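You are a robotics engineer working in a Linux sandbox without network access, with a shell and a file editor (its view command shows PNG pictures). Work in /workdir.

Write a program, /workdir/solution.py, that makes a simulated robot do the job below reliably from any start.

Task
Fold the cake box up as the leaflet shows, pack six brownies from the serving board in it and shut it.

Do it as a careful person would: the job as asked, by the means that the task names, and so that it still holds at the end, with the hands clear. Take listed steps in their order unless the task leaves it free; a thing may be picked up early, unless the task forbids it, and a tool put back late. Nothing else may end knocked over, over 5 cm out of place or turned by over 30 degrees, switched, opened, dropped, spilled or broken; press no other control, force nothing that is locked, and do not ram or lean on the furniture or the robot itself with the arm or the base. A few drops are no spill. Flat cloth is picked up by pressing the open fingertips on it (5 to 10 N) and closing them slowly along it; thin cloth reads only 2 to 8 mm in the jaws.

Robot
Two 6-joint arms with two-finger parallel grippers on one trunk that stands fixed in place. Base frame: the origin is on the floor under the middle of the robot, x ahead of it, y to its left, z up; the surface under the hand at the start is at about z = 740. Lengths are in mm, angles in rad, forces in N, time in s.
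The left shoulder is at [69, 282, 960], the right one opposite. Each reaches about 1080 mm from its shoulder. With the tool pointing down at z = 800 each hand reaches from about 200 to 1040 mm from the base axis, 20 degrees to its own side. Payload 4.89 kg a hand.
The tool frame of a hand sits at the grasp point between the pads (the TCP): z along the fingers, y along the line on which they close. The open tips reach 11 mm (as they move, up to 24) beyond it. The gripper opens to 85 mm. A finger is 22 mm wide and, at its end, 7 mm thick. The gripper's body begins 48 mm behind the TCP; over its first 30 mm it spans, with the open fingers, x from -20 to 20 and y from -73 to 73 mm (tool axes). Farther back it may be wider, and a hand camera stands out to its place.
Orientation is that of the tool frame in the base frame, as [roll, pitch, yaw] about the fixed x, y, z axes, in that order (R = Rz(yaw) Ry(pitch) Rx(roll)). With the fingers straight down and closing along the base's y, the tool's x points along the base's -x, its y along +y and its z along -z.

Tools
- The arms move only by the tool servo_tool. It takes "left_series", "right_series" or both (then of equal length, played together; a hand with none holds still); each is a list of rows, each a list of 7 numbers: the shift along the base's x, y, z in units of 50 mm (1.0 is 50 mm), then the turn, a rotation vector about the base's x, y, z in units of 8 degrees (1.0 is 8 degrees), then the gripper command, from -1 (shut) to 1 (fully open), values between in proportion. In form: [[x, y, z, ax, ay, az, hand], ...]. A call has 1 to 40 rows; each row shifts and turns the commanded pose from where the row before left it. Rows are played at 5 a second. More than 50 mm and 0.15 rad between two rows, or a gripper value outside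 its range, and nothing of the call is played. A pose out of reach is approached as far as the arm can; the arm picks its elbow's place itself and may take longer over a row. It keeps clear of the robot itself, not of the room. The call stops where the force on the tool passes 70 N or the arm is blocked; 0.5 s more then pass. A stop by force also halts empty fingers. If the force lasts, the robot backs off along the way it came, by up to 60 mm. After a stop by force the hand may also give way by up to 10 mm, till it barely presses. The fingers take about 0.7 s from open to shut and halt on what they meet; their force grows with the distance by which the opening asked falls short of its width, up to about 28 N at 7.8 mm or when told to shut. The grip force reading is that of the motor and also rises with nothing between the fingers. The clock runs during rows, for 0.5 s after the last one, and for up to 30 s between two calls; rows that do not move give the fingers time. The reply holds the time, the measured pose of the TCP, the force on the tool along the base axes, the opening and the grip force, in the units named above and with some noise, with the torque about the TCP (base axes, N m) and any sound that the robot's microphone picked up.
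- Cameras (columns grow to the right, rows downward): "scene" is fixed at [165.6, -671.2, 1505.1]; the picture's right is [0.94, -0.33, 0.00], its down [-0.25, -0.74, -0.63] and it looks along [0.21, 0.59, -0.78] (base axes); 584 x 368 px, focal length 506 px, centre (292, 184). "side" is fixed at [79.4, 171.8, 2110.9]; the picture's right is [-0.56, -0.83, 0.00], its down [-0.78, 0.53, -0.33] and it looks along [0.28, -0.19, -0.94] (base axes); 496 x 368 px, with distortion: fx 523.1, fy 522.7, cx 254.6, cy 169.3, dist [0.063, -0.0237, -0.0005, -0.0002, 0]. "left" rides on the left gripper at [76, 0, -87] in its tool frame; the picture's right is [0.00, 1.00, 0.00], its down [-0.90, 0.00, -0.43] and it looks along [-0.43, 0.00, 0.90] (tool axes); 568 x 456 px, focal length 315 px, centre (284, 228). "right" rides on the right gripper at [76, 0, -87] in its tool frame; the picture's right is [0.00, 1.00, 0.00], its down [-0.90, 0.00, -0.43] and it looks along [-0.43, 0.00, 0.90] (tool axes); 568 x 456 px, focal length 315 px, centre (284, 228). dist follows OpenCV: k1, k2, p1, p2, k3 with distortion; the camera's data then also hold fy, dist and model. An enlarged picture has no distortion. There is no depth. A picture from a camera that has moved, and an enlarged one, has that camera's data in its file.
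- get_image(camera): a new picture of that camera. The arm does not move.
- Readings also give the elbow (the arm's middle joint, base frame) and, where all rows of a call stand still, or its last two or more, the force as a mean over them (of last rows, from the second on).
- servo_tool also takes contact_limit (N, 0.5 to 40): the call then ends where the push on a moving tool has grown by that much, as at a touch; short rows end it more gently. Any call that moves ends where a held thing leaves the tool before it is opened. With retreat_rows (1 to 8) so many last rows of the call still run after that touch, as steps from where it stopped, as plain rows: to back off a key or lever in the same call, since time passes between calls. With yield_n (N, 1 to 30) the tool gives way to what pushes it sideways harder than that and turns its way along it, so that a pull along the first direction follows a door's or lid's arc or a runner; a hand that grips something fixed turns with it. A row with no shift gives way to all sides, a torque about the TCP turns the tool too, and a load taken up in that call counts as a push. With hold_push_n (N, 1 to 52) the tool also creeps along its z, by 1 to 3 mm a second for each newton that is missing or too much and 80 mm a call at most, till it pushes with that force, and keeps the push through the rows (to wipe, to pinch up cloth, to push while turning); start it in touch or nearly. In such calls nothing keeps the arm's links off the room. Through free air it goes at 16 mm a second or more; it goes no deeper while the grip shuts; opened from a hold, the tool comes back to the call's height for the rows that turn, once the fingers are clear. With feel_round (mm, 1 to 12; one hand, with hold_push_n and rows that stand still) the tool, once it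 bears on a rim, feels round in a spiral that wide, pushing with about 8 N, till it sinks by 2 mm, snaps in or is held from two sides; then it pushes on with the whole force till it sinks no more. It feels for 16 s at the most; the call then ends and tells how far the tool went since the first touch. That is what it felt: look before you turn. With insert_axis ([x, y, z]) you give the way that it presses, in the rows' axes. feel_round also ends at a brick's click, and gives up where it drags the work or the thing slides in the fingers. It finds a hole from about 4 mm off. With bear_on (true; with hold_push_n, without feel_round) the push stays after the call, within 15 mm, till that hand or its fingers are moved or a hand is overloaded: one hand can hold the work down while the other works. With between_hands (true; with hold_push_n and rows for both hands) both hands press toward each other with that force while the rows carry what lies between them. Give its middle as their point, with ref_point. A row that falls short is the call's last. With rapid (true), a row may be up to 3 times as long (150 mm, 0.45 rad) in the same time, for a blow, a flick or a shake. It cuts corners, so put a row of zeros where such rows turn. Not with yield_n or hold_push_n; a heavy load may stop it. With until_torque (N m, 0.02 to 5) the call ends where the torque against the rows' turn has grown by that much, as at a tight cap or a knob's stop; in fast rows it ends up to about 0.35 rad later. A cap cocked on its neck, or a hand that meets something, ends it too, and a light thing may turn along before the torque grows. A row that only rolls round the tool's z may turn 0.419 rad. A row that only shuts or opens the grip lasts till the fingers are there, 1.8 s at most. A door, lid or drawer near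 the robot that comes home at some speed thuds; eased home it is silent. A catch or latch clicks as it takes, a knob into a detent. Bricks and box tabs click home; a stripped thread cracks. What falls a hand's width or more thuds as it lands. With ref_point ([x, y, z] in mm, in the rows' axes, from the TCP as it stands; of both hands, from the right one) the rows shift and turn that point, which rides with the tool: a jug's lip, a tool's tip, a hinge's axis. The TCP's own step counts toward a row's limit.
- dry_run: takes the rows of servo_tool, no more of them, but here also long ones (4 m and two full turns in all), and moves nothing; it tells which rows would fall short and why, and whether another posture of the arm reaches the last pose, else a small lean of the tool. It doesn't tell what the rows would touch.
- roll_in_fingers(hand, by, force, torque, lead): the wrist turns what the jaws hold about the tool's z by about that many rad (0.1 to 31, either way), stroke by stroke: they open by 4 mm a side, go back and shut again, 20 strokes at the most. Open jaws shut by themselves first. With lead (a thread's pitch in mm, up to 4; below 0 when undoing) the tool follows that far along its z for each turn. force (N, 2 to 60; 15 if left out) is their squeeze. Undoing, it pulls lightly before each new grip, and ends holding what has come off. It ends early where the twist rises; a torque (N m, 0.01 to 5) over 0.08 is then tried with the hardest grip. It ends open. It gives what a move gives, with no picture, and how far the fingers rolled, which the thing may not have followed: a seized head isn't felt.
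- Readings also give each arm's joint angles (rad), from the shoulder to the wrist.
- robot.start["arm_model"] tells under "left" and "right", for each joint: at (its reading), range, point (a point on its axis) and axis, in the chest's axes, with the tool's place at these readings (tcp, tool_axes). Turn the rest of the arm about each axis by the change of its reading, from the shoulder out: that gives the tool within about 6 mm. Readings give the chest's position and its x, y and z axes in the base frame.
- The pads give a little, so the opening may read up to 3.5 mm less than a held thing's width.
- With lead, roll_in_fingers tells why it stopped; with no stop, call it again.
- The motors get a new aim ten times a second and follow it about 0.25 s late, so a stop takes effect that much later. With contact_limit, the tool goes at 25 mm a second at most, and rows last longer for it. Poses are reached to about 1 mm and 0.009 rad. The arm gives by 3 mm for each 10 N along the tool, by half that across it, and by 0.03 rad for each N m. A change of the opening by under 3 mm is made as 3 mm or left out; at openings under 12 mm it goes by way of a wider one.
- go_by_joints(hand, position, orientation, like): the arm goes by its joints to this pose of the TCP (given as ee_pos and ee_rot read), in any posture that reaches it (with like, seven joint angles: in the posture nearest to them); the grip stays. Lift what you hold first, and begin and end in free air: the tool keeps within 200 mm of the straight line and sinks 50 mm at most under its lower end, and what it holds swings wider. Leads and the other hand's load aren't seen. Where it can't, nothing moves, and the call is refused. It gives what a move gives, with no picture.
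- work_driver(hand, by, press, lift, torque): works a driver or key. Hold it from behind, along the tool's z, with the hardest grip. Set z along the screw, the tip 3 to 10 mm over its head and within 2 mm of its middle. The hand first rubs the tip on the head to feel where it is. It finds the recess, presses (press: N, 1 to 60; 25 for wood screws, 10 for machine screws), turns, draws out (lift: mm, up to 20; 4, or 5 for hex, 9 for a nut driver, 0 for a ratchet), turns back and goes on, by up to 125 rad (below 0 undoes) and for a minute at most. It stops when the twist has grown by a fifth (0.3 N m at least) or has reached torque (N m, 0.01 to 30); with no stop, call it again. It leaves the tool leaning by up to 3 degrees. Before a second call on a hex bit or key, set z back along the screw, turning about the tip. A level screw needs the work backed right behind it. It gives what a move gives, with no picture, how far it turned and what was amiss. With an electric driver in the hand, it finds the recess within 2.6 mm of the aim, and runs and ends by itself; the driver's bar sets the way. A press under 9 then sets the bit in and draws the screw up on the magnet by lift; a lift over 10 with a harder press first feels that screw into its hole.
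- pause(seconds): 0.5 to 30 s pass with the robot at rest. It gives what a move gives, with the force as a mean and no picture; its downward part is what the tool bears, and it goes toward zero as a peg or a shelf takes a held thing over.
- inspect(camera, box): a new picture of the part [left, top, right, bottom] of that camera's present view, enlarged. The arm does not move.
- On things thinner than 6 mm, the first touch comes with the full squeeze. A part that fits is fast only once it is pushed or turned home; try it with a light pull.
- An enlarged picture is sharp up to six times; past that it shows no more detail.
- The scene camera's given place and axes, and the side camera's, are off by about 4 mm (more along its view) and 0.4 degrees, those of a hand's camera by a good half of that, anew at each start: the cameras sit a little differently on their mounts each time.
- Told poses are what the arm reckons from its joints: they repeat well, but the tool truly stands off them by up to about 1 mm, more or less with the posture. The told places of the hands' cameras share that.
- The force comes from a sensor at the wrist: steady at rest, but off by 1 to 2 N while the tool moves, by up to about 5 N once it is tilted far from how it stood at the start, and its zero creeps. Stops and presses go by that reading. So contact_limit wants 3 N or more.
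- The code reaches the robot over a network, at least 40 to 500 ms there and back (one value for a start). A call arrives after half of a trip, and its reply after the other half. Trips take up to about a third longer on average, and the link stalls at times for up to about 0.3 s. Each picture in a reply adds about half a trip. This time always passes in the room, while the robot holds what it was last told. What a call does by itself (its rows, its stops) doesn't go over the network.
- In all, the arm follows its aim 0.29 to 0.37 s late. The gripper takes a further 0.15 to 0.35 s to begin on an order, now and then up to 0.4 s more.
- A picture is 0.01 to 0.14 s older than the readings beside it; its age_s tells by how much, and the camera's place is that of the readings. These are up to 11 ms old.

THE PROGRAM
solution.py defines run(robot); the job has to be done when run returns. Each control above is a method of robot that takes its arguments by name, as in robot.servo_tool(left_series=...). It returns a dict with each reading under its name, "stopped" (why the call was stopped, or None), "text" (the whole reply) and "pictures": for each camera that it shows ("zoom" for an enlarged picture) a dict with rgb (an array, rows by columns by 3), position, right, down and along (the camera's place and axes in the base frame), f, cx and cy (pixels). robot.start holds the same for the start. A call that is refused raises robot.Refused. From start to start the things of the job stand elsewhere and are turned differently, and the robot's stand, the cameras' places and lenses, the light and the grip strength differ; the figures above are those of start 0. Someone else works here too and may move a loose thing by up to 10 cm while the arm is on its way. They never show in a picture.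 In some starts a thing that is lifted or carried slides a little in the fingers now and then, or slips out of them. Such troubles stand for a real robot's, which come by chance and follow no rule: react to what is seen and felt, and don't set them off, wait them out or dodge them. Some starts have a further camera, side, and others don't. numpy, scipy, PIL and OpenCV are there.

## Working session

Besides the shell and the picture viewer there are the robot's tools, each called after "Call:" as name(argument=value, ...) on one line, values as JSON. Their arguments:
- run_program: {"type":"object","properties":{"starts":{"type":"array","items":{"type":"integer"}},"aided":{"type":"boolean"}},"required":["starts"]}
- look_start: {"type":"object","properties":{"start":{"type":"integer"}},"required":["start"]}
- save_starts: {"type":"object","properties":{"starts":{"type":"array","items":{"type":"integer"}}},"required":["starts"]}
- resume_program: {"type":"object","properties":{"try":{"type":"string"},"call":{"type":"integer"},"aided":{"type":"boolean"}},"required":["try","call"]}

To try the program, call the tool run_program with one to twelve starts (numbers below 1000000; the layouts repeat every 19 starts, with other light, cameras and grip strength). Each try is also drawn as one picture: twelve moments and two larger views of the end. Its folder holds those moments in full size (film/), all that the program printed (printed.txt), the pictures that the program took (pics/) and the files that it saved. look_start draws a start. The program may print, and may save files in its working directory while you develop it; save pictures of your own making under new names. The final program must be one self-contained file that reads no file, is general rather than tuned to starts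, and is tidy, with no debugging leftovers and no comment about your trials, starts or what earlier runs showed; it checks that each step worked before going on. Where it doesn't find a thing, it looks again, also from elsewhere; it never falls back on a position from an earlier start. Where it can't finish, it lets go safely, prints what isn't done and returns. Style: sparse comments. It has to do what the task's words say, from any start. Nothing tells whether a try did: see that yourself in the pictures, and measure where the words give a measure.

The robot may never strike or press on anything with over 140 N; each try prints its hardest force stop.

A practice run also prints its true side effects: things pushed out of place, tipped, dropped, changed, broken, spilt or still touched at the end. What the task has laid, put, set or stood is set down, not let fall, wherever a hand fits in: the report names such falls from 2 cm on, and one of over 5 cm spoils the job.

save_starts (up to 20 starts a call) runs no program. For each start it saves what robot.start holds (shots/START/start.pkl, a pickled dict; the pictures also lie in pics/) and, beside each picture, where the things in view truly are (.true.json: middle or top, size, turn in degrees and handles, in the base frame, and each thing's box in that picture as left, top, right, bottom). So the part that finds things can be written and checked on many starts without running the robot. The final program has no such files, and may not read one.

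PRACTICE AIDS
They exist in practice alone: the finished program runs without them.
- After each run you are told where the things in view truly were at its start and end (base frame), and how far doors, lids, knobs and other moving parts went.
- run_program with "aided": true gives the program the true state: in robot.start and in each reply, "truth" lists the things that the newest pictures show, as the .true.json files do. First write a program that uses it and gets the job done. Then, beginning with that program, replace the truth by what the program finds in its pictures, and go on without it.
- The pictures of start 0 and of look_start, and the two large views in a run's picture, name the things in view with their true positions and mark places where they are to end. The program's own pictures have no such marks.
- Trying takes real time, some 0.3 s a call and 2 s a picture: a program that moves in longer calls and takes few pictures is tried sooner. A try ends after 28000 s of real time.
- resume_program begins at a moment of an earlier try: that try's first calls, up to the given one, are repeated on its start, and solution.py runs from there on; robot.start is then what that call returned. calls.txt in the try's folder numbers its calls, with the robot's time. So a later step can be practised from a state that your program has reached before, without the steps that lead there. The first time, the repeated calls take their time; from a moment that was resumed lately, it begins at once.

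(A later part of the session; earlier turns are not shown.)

```bash
cd /workdir && wc -l dev/p1.py dev/p2.py && cat dev/p1.py
```

```text
  552 dev/p1.py
  753 dev/p2.py
 1305 total
"""Fold the cake box as its leaflet shows, pack six brownies in it and shut it.

One hand holds the card down while the other folds. Card springs back, so each crease is
bent well past the angle at which it is to rest. Lengths are in mm, angles in degrees.
"""
import re
from contextlib import suppress
from itertools import product

import cv2
import numpy as np
from scipy.optimize import least_squares
from scipy.spatial.transform import Rotation

TABLE = 740.0
NEAR, BACK, UP = np.eye(3)

# The blank in its own frame: x across, y toward the lid, z up from the table.
CARD = 3.0
SIDE_HINGE, SIDE_WIDTH = 81.3, 39.7
EAR_HINGE = 83.0
FRONT_HINGE, BACK_HINGE, WALL = -86.5, 86.6, 39.0
WING_HINGE, WING_WIDTH = 77.0, 31.5
LID_LENGTH, FLAP_WIDTH = 163.2, 30.2
FLAP_HINGE = BACK_HINGE + WALL + LID_LENGTH

BROWNIE, BROWNIE_HEIGHT = 38.0, 22.0
BOARD_LENGTH, BOARD_WIDTH, BOARD_HEIGHT = 440.0, 75.0, 8.0

# Half the breadth of a fingertip, measured across the line on which the fingers close.
FINGER = 11.0


class Stuck(Exception):
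    """A step did not work out."""


def sin(angle):
    return np.sin(np.radians(angle))


def cos(angle):
    return np.cos(np.radians(angle))


def polar(radius, angle):
    return radius * np.array([cos(angle), sin(angle)])


def bearing(vector):
    return np.degrees(np.arctan2(vector[1], vector[0]))


def wrap(angle, period=360):
    return (angle + period / 2) % period - period / 2


def unit(vector):
    return np.asarray(vector, float) / np.linalg.norm(vector)


def rotation(vector):
    return Rotation.from_rotvec(vector).as_matrix()


def tip_reach(opening):
    return np.interp(opening, [0, 20, 45, 65, 85], [23.7, 23.5, 21.5, 17.5, 11.0])


def tip_of(pose):
    return pose[0] + pose[1][:, 2] * tip_reach(pose[2])


def raised(pose, height):
    return pose[0] + UP * height, *pose[1:]


class Frame:
    """A frame on the table whose y points along `heading`; `side` = -1 mirrors its x."""

    def __init__(self, x, y, heading, side=1):
        self.origin, self.heading, self.side = np.array([x, y, TABLE]), heading, side
        self.axes = np.array([[side * sin(heading), cos(heading), 0],
                              [-side * cos(heading), sin(heading), 0], [0, 0, 1]])

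    def shifted(self, dx, dy, turn=0):
        return Frame(*self.to_base([dx, dy, 0])[:2], self.heading + turn, self.side)

    def squared_to(self, other, turn=0):
        """This frame, turned by quarter turns till it points about like `other`, and on by `turn`."""
        heading = other.heading + wrap(self.heading - other.heading, 90) + turn
        return Frame(*self.origin[:2], heading, other.side)

    def to_base(self, points):
        return np.asarray(points, float) @ self.axes.T + self.origin

    def from_base(self, points):
        return (np.asarray(points, float) - self.origin) @ self.axes

    def patch(self, xs, ys, z):
        """A level grid of points in the base frame, with one row for each y."""
        return self.to_base(np.dstack([*np.meshgrid(xs, ys), np.full((len(ys), len(xs)), z)]))

    def pose(self, at, opening=0, lean=0, toward=BACK, camera=NEAR):
        """The hand with the middle of its fingertips at `at`, leaning to the side `toward`."""
        z = self.axes @ (-unit(toward) * sin(lean) - UP * cos(lean))
        y = unit(np.cross(z, self.axes @ camera))
        return self.to_base(at) - z * tip_reach(opening), np.c_[np.cross(y, z), y, z], opening

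    def grip(self, z, opening, lean):
        """The hand round what stands at the origin, with the lowest corner of its fingertips at z."""
        return self.pose([-5 * sin(lean), 0, z + FINGER * sin(lean)], opening, lean, NEAR)

    def jaws(self, one, other):
        """The hand with the inner corners of its fingertips at two points (y, z)."""
        front, back = sorted((np.array(one, float), np.array(other, float)), key=lambda p: p[0])
        return self.pose([0, *(front + back) / 2], np.linalg.norm(back - front), -bearing(back - front))


# ---------------------------------------------------------------- arms


class Arm:
    """Kinematics and rough shape of one arm."""

    JOINTS = [0, 1, 3, 4, 5, 6]

    def __init__(self, model, chest):
        self.zero, self.limits, self.points, self.axes = (
            np.array(model[key], float)[self.JOINTS] for key in ("at", "range", "point", "axis"))
        self.points += chest
        self.limits[2, 0] += 0.25  # short of a straight elbow
        self.axes /= np.linalg.norm(self.axes, axis=1, keepdims=True)
        self.tcp = np.add(model["tcp"], chest)
        self.tool = Rotation.from_matrix(np.transpose(model["tool_axes"])).as_matrix()

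    def forward(self, joints):
        turned, shift, points, axes = np.eye(3), np.zeros(3), [], []
        for point, axis, turn in zip(self.points, self.axes,
                                     rotation(self.axes * (joints - self.zero)[:, None])):
            points.append(turned @ point + shift)
            axes.append(turned @ axis)
            shift, turned = shift + turned @ (point - turn @ point), turned @ turn
        return turned @ self.tcp + shift, turned @ self.tool, np.array(points), np.array(axes)

    def inverse(self, joints, pose):
        """Joints for the pose, near the given ones, and their margin (rad; below 0: no reach)."""
        for _ in range(30):
            tcp, tool, points, axes = self.forward(joints)
            error = np.r_[pose[0] - tcp, 300 * Rotation.from_matrix(pose[1] @ tool.T).as_rotvec()]
            if np.linalg.norm(error) < 0.5:
                break
            jacobian = np.r_[np.cross(axes, tcp - points).T, 300 * axes.T]
            step = jacobian.T @ np.linalg.solve(jacobian @ jacobian.T + 25 * np.eye(6), error)
            joints = joints + step * min(1, 0.3 / np.abs(step).max())
        else:
            return joints, -1.0
        wrist_radius = np.linalg.norm((points[4] - points[0])[:2])
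        return joints, min(*(joints - self.limits[:, 0]), *(self.limits[:, 1] - joints),
                           abs(np.sin(joints[4])), (wrist_radius - 160) / 150)

    def capsules(self, joints, opening):
        tcp, tool, points, axes = self.forward(joints)
        tip, y, spread = tip_reach(opening), opening / 2, opening / 85
        hand = [((0, 0, -80), (0, 0, -270), 42), ((40, 0, -120), (80, 0, -100), 25),
                ((-43, 0, -92), (-43, 0, -110), 22)]
        for s in (-1, 1):
            hand += [((0, s * (y + 3), tip - 8), (0, s * (y + 5), tip - 42), 12),
                     ((0, s * (y + 5), tip - 45), (0, s * 20, -70), 19),
                     ((0, s * (y + 18), tip - 52), (0, s * (53 + 12 * spread), -62 - 22 * spread), 17)]
        out = axes[1] * np.sign(axes[1] @ (points[1] - points[0]))
        elbow = points[2] + out * ((points[1] - points[2]) @ out)
        down = axes[4] * np.sign(axes[4] @ (tcp - points[4]))
        links = [(points[4] - 15 * down, points[4] + 100 * down), (points[4], points[3] - 15 * out),
                 (points[3], points[2]), (points[2], elbow + 15 * out), (elbow, points[1])]
        return (np.r_[np.array([part[:2] for part in hand]) @ tool.T + tcp, links],
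                np.r_[[part[2] for part in hand], 45, 45, 45, 62, 60])


def clearance(one, other):
    """The smallest gap between two sets of capsules."""
    u, v = np.diff(one[0], axis=1), np.diff(other[0], axis=1).transpose(1, 0, 2)
    w = one[0][:, None, 0] - other[0][None, :, 0]
    uu, vv, uv, uw, vw = ((a * b).sum(-1) for a, b in ((u, u), (v, v), (u, v), (u, w), (v, w)))
    s = np.clip((uv * vw - uw * vv) / np.maximum(uu * vv - uv * uv, 1e-6), 0, 1)
    t = np.clip((uv * s + vw) / vv, 0, 1)
    s = np.clip((uv * t - uw) / uu, 0, 1)
    gap = np.linalg.norm(w + u * s[..., None] - v * t[..., None], axis=-1)
    return (gap - one[1][:, None] - other[1]).min()


class Hand:
    """One hand, moved through poses (TCP, tool axes, opening)."""

    def __init__(self, robot, name, readings):
        self.robot, self.name, self.readings = robot, name, readings
        self.arm = Arm(readings["arm_model"][name], readings["chest position"])
        self.aim = (*self.measured(), self.read("gripper_width").clip(0, 85))
        self.other, self.clicks = None, 0
        self.camera_error, self.wood_hues = np.zeros(6), []

    def read(self, key):
        return np.array(self.readings[f"{self.name}_{key}"], float)

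    def measured(self):
        return self.read("ee_pos"), Rotation.from_euler("xyz", self.read("ee_rot")).as_matrix()

    def joints(self):
        return self.read("joint angles")[Arm.JOINTS]

    def tip(self):
        return tip_of((*self.measured(), self.aim[2]))

    def wait(self):
        self.readings.update(self.robot.pause(seconds=0.6))

    def force(self):
        self.wait()
        return self.read("mean force")

    def is_gripping(self):
        """The fingers bear on something, however lightly."""
        forces = []
        for _ in range(5):
            self.wait()
            forces.append(self.read("grasp_force"))
        return np.mean(forces) > 0.45

    def view(self):
        self.readings.update(self.robot.get_image(camera=self.name))
        view = View(self.readings["pictures"][self.name], self.camera_error, self.wood_hues)
        self.wood_hues = view.wood_hues
        return view

    def overhang(self, view):
        """How far along the fingers a held brownie's face toward the camera is seen to reach."""
        tcp, tool = self.measured()
        face = [[(BROWNIE / 2 - 1, y, z) for y in range(-8, 9, 4)] for z in np.arange(12, 55, 0.5)]
        return 12 + 0.5 * np.cumprod(view.sample(view.dark, tcp + face @ tool.T).mean(1) > 0.5).sum()

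    def offset(self, shift, opening=None):
        return self.aim[0] + shift, self.aim[1], self.aim[2] if opening is None else opening

    def path(self, poses, step):
        path = [self.aim]
        for tcp, tool, opening in poses:
            tcp0, tool0, opening0 = path[-1]
            turn = Rotation.from_matrix(tool @ tool0.T).as_rotvec()
            count = int(np.ceil(max(np.linalg.norm(tcp - tcp0) / step, np.linalg.norm(turn) / 0.13, 0.5)))
            for k in np.arange(1, count + 1) / count:
                path.append((tcp0 + k * (tcp - tcp0), rotation(k * turn) @ tool0,
                             opening0 + k * (opening - opening0)))
        return path[1:]

    def postures(self, path):
        joints = self.joints()
        for pose in path:
            joints, margin = self.arm.inverse(joints, pose)
            yield margin, self.arm.capsules(joints, pose[2])

    def ease(self, poses, other=None):
        """How well the arm goes through the poses, with the other hand where it is or at `other`.

        Below 0 it meets a joint's limit or the other arm; at 1 it has room to spare.
        """
        *_, (limit, obstacle) = self.other.postures(self.other.path([other or self.other.aim], 60))
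        postures = list(self.postures(self.path(poses, 40)))
        if other:
            postures = postures[len(self.path(poses[:1], 40)) - 1:]
        return min(1, limit / 0.4 if other else 1,
                   *(min(margin / 0.4, clearance(shape, obstacle) / 20) for margin, shape in postures))

    def move(self, *poses, **options):
        if self.ease(poses) < 0:
            raise Stuck(f"the {self.name} arm has no room for a move")
        return self.play(*poses, **options)

    def play(self, *poses, step=40, rest=0, **options):
        """Go through the poses, `step` mm a row. Tells whether a touch ended the move."""
        path = self.path(poses, step)
        path += path[-1:] * rest
        while path:
            rows = [[*(b[0] - a[0]) / 50, *Rotation.from_matrix(b[1] @ a[1].T).as_rotvec(degrees=True) / 8,
                     np.clip(b[2] / 42.5 - 1, -1, 1)] for a, b in zip([self.aim] + path, path[:40])]
            reply = self.robot.servo_tool(**{self.name + "_series": np.array(rows).tolist()}, **options)
            self.readings.update(reply)
            self.clicks += "".join(re.findall(r"heard:.*", reply["text"])).count("click")
            if not reply["stopped"]:
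                self.aim, path = path[len(rows) - 1], path[len(rows):]
                continue
            row = re.search(r"row (\d+)", reply["stopped"])
            done = min(int(row[1]), len(rows)) if row else len(rows)
            self.aim = (*self.measured(), path[done - 1][2])
            if "left the tool" in reply["stopped"]:
                path = self.path(path[done:], max(step, 5))
            elif "contact_limit" in options:
                return True
            else:
                raise Stuck(f"the {self.name} hand was stopped: {reply['stopped']}")
        return False

    def touch(self, pose):
        return self.move(pose, step=1.5, contact_limit=3)

    def press(self, force):
        self.move(self.aim, rest=5, hold_push_n=force, bear_on=True, insert_axis=[0, 0, -1])
        self.aim = (*self.measured(), self.aim[2])

    def let_go(self, shift=(0, 0, 0), step=8):
        """End a press. Its aim lay deeper than the hand, so the aim is taken anew in free air."""
        self.move(self.offset(UP * 30), self.offset(UP * 36 + shift), step=step, rest=3)
        self.aim = (*self.measured(), self.aim[2])

    def release(self):
        self.move(self.offset(0, 46), rest=3)
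        self.move(self.offset(UP * 70), step=20)

    def withdraw(self):
        """Set down a brownie, if one is held, let go and rise."""
        self.aim = (*self.measured(), self.aim[2])
        if BROWNIE - 3.5 < self.aim[2] < BROWNIE:
            self.play(self.offset(UP * (TABLE + 3 - self.tip()[2])), step=3, contact_limit=4)
        self.play(self.offset(0, min(85, self.aim[2] + 12)), rest=3)
        self.play(self.offset(UP * max(0, TABLE + 220 - self.tip()[2])), step=10)

    def travel(self, pose, height=70):
        """Go to a pose, round the other hand and with the fingertips at least `height` up on the way."""
        ends = [raised(end, max(0, TABLE + height - tip_of(end)[2])) for end in (self.aim, pose)]
        ways = [[*ends, pose]]
        if self.ease(ways[0]) < 0.6:
            away = unit(((ends[0][0] + ends[1][0]) / 2 - self.other.aim[0]) * (1, 1, 0))
            ways += [[ends[0], *((end[0] + shift, *end[1:]) for end in ends), ends[1], pose]
                     for shift in (away * 50, away * 100)]
        self.move(*max(ways, key=lambda way: self.ease(way) - len(way) / 50), rest=1)


# ---------------------------------------------------------------- vision


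class View:
    """A picture and its camera; `error` shifts and turns the camera in its own axes.

    `wood_hues` are the table's hues in that camera's earlier pictures.
    """

    def __init__(self, picture, error=np.zeros(6), wood_hues=()):
        self.picture = picture
        self.place(error)
        self.rgb = np.asarray(picture["rgb"], np.float32) + 2
        smooth = np.log(cv2.GaussianBlur(self.rgb, (0, 0), 1.0))
        self.hue, self.light = smooth[..., 2] - smooth[..., 0], smooth[..., 1]
        self.green = self.light - (smooth[..., 0] + smooth[..., 2]) / 2
        lit = self.light > np.percentile(self.light, 80) - 0.6
        # The table is the warmest of the colours that fill much of the picture.
        hues = self.hue[lit]
        hue = np.percentile(hues, 4)
        for _ in range(4):
            hue = np.percentile(hues[(hues > hue - 0.1) & (hues < hue + 0.2)], 40)
        self.wood_hues = [*wood_hues, hue + 0.015]
        self.wood_hue = sorted(self.wood_hues)[len(self.wood_hues) // 4]
        wood = lit & (np.abs(self.hue - self.wood_hue) < 0.08)
        self.wood_light, self.wood_green = np.median(self.light[wood]), np.median(self.green[wood])
        # A brownie's top is reddish brown.
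        self.cake = np.float32((self.light < self.wood_light - 0.15) & (self.hue < self.wood_hue + 0.33)
                               & (self.green < self.wood_green - 0.065))
        self.dark = np.maximum(self.cake, self.light < self.wood_light - 1.45)

    def place(self, error):
        told = np.transpose([self.picture[key] for key in ("right", "down", "along")])
        self.origin = self.picture["position"] + told @ error[:3]
        self.axes = told @ rotation(error[3:])

    def pixels(self, points):
        local = (points - self.origin) @ self.axes
        return (self.picture["f"] * local[..., :2] / np.maximum(local[..., 2:], 1)
                + [self.picture["cx"] - 0.5, self.picture["cy"] - 0.5])

    def points(self, pixels, z):
        """Where the pixels' rays meet the level z."""
        flat = (pixels - np.array([self.picture["cx"] - 0.5, self.picture["cy"] - 0.5])) / self.picture["f"]
        rays = flat @ self.axes[:, :2].T + self.axes[:, 2]
        return self.origin + rays * ((z - self.origin[2]) / rays[..., 2])[..., None]

    def sample(self, image, points):
        pixels = self.pixels(points).astype(np.float32)
        return cv2.remap(image, pixels[..., 0], pixels[..., 1], cv2.INTER_LINEAR, borderValue=[np.nan] * 4)

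    def card_map(self):
        """1 on card, whose hue lies between the wood's and white, 0 elsewhere, NaN on cake and in shade."""
        card = np.interp(self.hue - self.wood_hue, [0, 0.26, 0.33, 0.41], [0, 1, 1, 0])
        return np.float32(np.where((self.light > self.wood_light - 0.7) & (self.cake == 0), card, np.nan))


def outline(*corners, z=CARD, sides=(1, -1)):
    """Points and outward normals along a line that has the card on its left, and its mirror image."""
    rows = []
    for a, b in zip(np.array(corners, float), np.array(corners[1:], float)):
        along, length = unit(b - a), np.linalg.norm(b - a)
        for t in np.arange(2 + (length - 4) % 4 / 2, length - 1.9, 4):
            x, y = a + along * t
            rows += [(s * x, y, z, s * along[1], -along[0], 0) for s in sides]
    return np.array(rows)


def side_outline(s):
    return outline((84.7, -133.5), (109, -133.5), (119.5, -113.5), (119.5, -83), (121, -83), (121, 83),
                   (119.5, 83), (119.5, 108), (109, 128), (84.7, 128), sides=[s])


def wing_outline(s):
    return outline((85, 133.1), (93, 139.6), (101, 149.6), (108.5, 163.6), (108.5, 270), (77, 282), sides=[s])


FRONT = outline((0, -169.5), (28, -169.5), (31, -172.5), (59, -172.5), (62, -169.5), (76.5, -169.5),
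                (79.5, -132.3))
FRONT_WALL = outline((83.5, -125.5), (83.5, -96))
SLOTS = np.r_[outline((27, -77.3), (63.5, -77.3)), outline((63.5, -81.7), (27, -81.7))]
BACK_WALL = outline((83, 96), (83, 125.6))
FLAP = outline((72, 288.8), (61, 319), (0, 319))
LID = np.r_[wing_outline(1), wing_outline(-1), FLAP]
BLANK = np.r_[FRONT, side_outline(1), side_outline(-1), LID]
FRONT_RIM = outline((0, -88), (80.9, -88), z=41.5)
RIM = np.r_[FRONT_RIM, outline((80.9, -88), (80.9, 80), z=41.5)]


def search(views, edges, frame, radius, turns):
    """The frame, within `radius` of the given one, in which level edges match the pictures best."""
    cell, middle = 4.0, edges[:, :3].mean(0)
    arm = int(np.linalg.norm(edges[:, :3] - middle, axis=1).max() / cell) + 5
    half = int(radius / cell) + arm
    centre = frame.to_base(middle)
    xs, ys = np.mgrid[-half:half + 1, -half:half + 1]
    grid = centre + cell * np.dstack([xs, ys, np.zeros_like(xs)])
    maps = np.array([view.sample(view.card_map(), grid) for view in views]) - 0.5
    card = (np.nansum(maps, 0) / np.maximum(np.isfinite(maps).sum(0), 1)).astype(np.float32)
    best = (-1, frame)
    for turn in turns:
        axes = frame.shifted(0, 0, turn).axes
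        kernel = np.zeros((2 * arm + 1,) * 2, np.float32)
        for out in (-11, -5, 5, 11):
            cells = np.rint((edges[:, :3] + out * edges[:, 3:] - middle) @ axes.T / cell).astype(int) + arm
            np.add.at(kernel, (cells[:, 0], cells[:, 1]), -np.sign(out) / (2 * len(edges)))
        score = cv2.filter2D(card, -1, kernel)[arm:-arm, arm:-arm]
        if score.max() > best[0]:
            found = grid[arm:-arm, arm:-arm][np.unravel_index(score.argmax(), score.shape)] - axes @ middle
            best = (score.max(), Frame(*found[:2], frame.heading + turn, frame.side))
    return best


def find_edges(view, frame, edges, reach):
    """Which edge points show a step from card to wood within `reach`, and at which pixels."""
    offsets = np.arange(-reach - 2, reach + 2.1, 0.5)
    points, normals = frame.to_base(edges[:, :3]), edges[:, 3:] @ frame.axes.T
    lines = points[:, None] + normals[:, None] * offsets[:, None]
    rgb = np.mean([view.sample(view.rgb, lines + t * np.cross(UP, normals)[:, None])
                   for t in (-1.5, -0.5, 0.5, 1.5)], 0)
    red = rgb[..., 0]
    pale = (rgb[..., 2] * np.exp(-view.wood_hue) - red) / 0.33
    inside = sum(pale[:, k:k - 8] for k in range(4)) / 4
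    outside = sum(pale[:, k + 5:pale.shape[1] + k - 3] for k in range(4)) / 4
    level = red[:, 1:-7]
    plausible = ((inside > 0.55 * level) & (inside < 1.6 * level) & (outside < 0.5 * level)
                 & (red[:, 7:-1] > 0.25 * level) & (level > 0.55 * np.exp(view.wood_light)))
    step = np.nan_to_num(inside - outside)
    peak = np.where(plausible, step, 0).argmax(1).clip(1, step.shape[1] - 2)
    rows = np.arange(len(edges))
    before, top, after = (step[rows, peak + k] for k in (-1, 0, 1))
    found = plausible[rows, peak] & (top > 0.45 * level[rows, peak]) & (top >= np.maximum(before, after))
    at = offsets[peak + 4] + 0.25 * (after - before) / np.maximum(2 * top - before - after, 1e-3)
    beyond = points[:, None] + normals[:, None] * np.add.outer(at, [6, 9, 12])[..., None]
    found &= np.nansum(view.sample(view.cake, beyond), 1) < 1.5
    return found, view.pixels(points + normals * at[:, None])[found]


def fit(views, frame, edges, calibrate=False):
    """Refine a frame on the edges in the views of one camera, with that camera's error if asked.

    Returns the frame, the error and which edge points were seen in their place.
    """
    error = np.zeros(6 if calibrate else 0)
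    spread = np.array([100, 100, 100, 3, 3, 8, 0.005, 0.005, 0.005])[:3 + len(error)]

    def misfit(values, matches, slack):
        moved, gaps = frame.shifted(*values[:3]), []
        for view, (found, pixels) in zip(views, matches):
            if calibrate:
                view.place(values[3:])
            seen = moved.from_base(view.points(pixels, TABLE + edges[found, 2]))
            gaps.extend(((seen - edges[found, :3]) * edges[found, 3:]).sum(1))
        return np.r_[slack * np.arctan(np.divide(gaps, slack)), 2 * values / spread]

    for reach in (14, 10, 6, 3):
        matches = [find_edges(view, frame, edges, reach) for view in views]
        values = least_squares(misfit, np.r_[0, 0, 0, error], args=(matches, reach / 2), x_scale="jac").x
        misfit(values, matches, 1)
        frame, error = frame.shifted(*values[:3]), values[3:]
    return frame, error, np.any([find_edges(view, frame, edges, 2)[0] for view in views], 0)


def firmness(edges, seen):
    """How many of the seen edge points' worth fix a frame in its worst direction."""
    points, normals = edges[seen, :3] - edges[:, :3].mean(0), edges[seen, 3:]
    rows = np.c_[normals[:, :2], np.cross(points, normals)[:, 2] / 60]
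    return np.linalg.eigvalsh(rows.T @ rows)[0]


class Brownie(Frame):
    """A brownie on some level. If it stands on a side, it is thin along its x."""

    def __init__(self, x, y, heading, level, stands=False):
        super().__init__(x, y, heading)
        self.level, self.stands = level, stands
        self.size = np.roll([BROWNIE, BROWNIE, BROWNIE_HEIGHT], 1 if stands else 0)

    def corners(self):
        """The centres of its rounded corners."""
        middle = UP * (self.level + self.size[2] / 2)
        return self.to_base(middle + np.array(list(product((-1, 1), repeat=3))) * (self.size / 2 - 3))

    def share_seen(self, view):
        """How much of its top's middle looks like cake in a view."""
        xs, ys = (np.linspace(7 - half, half - 7, 9) for half in self.size[:2] / 2)
        return view.sample(view.cake, self.patch(xs, ys, self.level + self.size[2])).mean()


def find_brownies(view, floor=lambda point: BOARD_HEIGHT):
    """The brownies in a view, fitted to their outlines; `floor` gives the level under a point."""
    mask = view.dark.astype(np.uint8)
    for operation in (cv2.MORPH_CLOSE, cv2.MORPH_OPEN):
        mask = cv2.morphologyEx(mask, operation, np.ones((3, 3)))
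    count, labels = cv2.connectedComponents(mask)
    with_top = np.flatnonzero(np.bincount(labels[view.cake > 0], minlength=count) > 30)
    cut_off = np.r_[0, labels[0], labels[-1], labels[:, 0], labels[:, -1]]
    directions, found = polar(1, np.arange(0, 360, 10)), []
    for label in np.setdiff1d(with_top, cut_off):
        pixels = np.argwhere(labels == label)[:, ::-1].astype(float)
        middle = view.points(pixels.mean(0), TABLE + 20)
        scale = (middle - view.origin) @ view.axes[:, 2] / view.picture["f"]
        if not (scale > 0 and 0.4 < len(pixels) * (scale / BROWNIE) ** 2 < 3):
            continue
        z, extent = floor(middle), (pixels @ directions).max(0)

        def misfit(values, stands):
            corners = view.pixels(Brownie(*values[:3], z, stands).corners())
            return np.r_[(extent - (corners @ directions).max(0)) * scale - values[3], 2 * (values[3] - 2)]

        fits = [(least_squares(misfit, [*middle[:2], turn, 2], loss="soft_l1", args=[stands]), stands)
                for stands, turns in ((False, (0, 30, 60)), (True, (0, 45, 90, 135))) for turn in turns]
        best, stands = min(fits, key=lambda each: each[0].cost)
        if best.fun.std() < 0.8 + scale / 2 and abs(best.x[3] - 2) < 1.5 + scale:
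            found.append(Brownie(*best.x[:3], z, stands))
    return found
```

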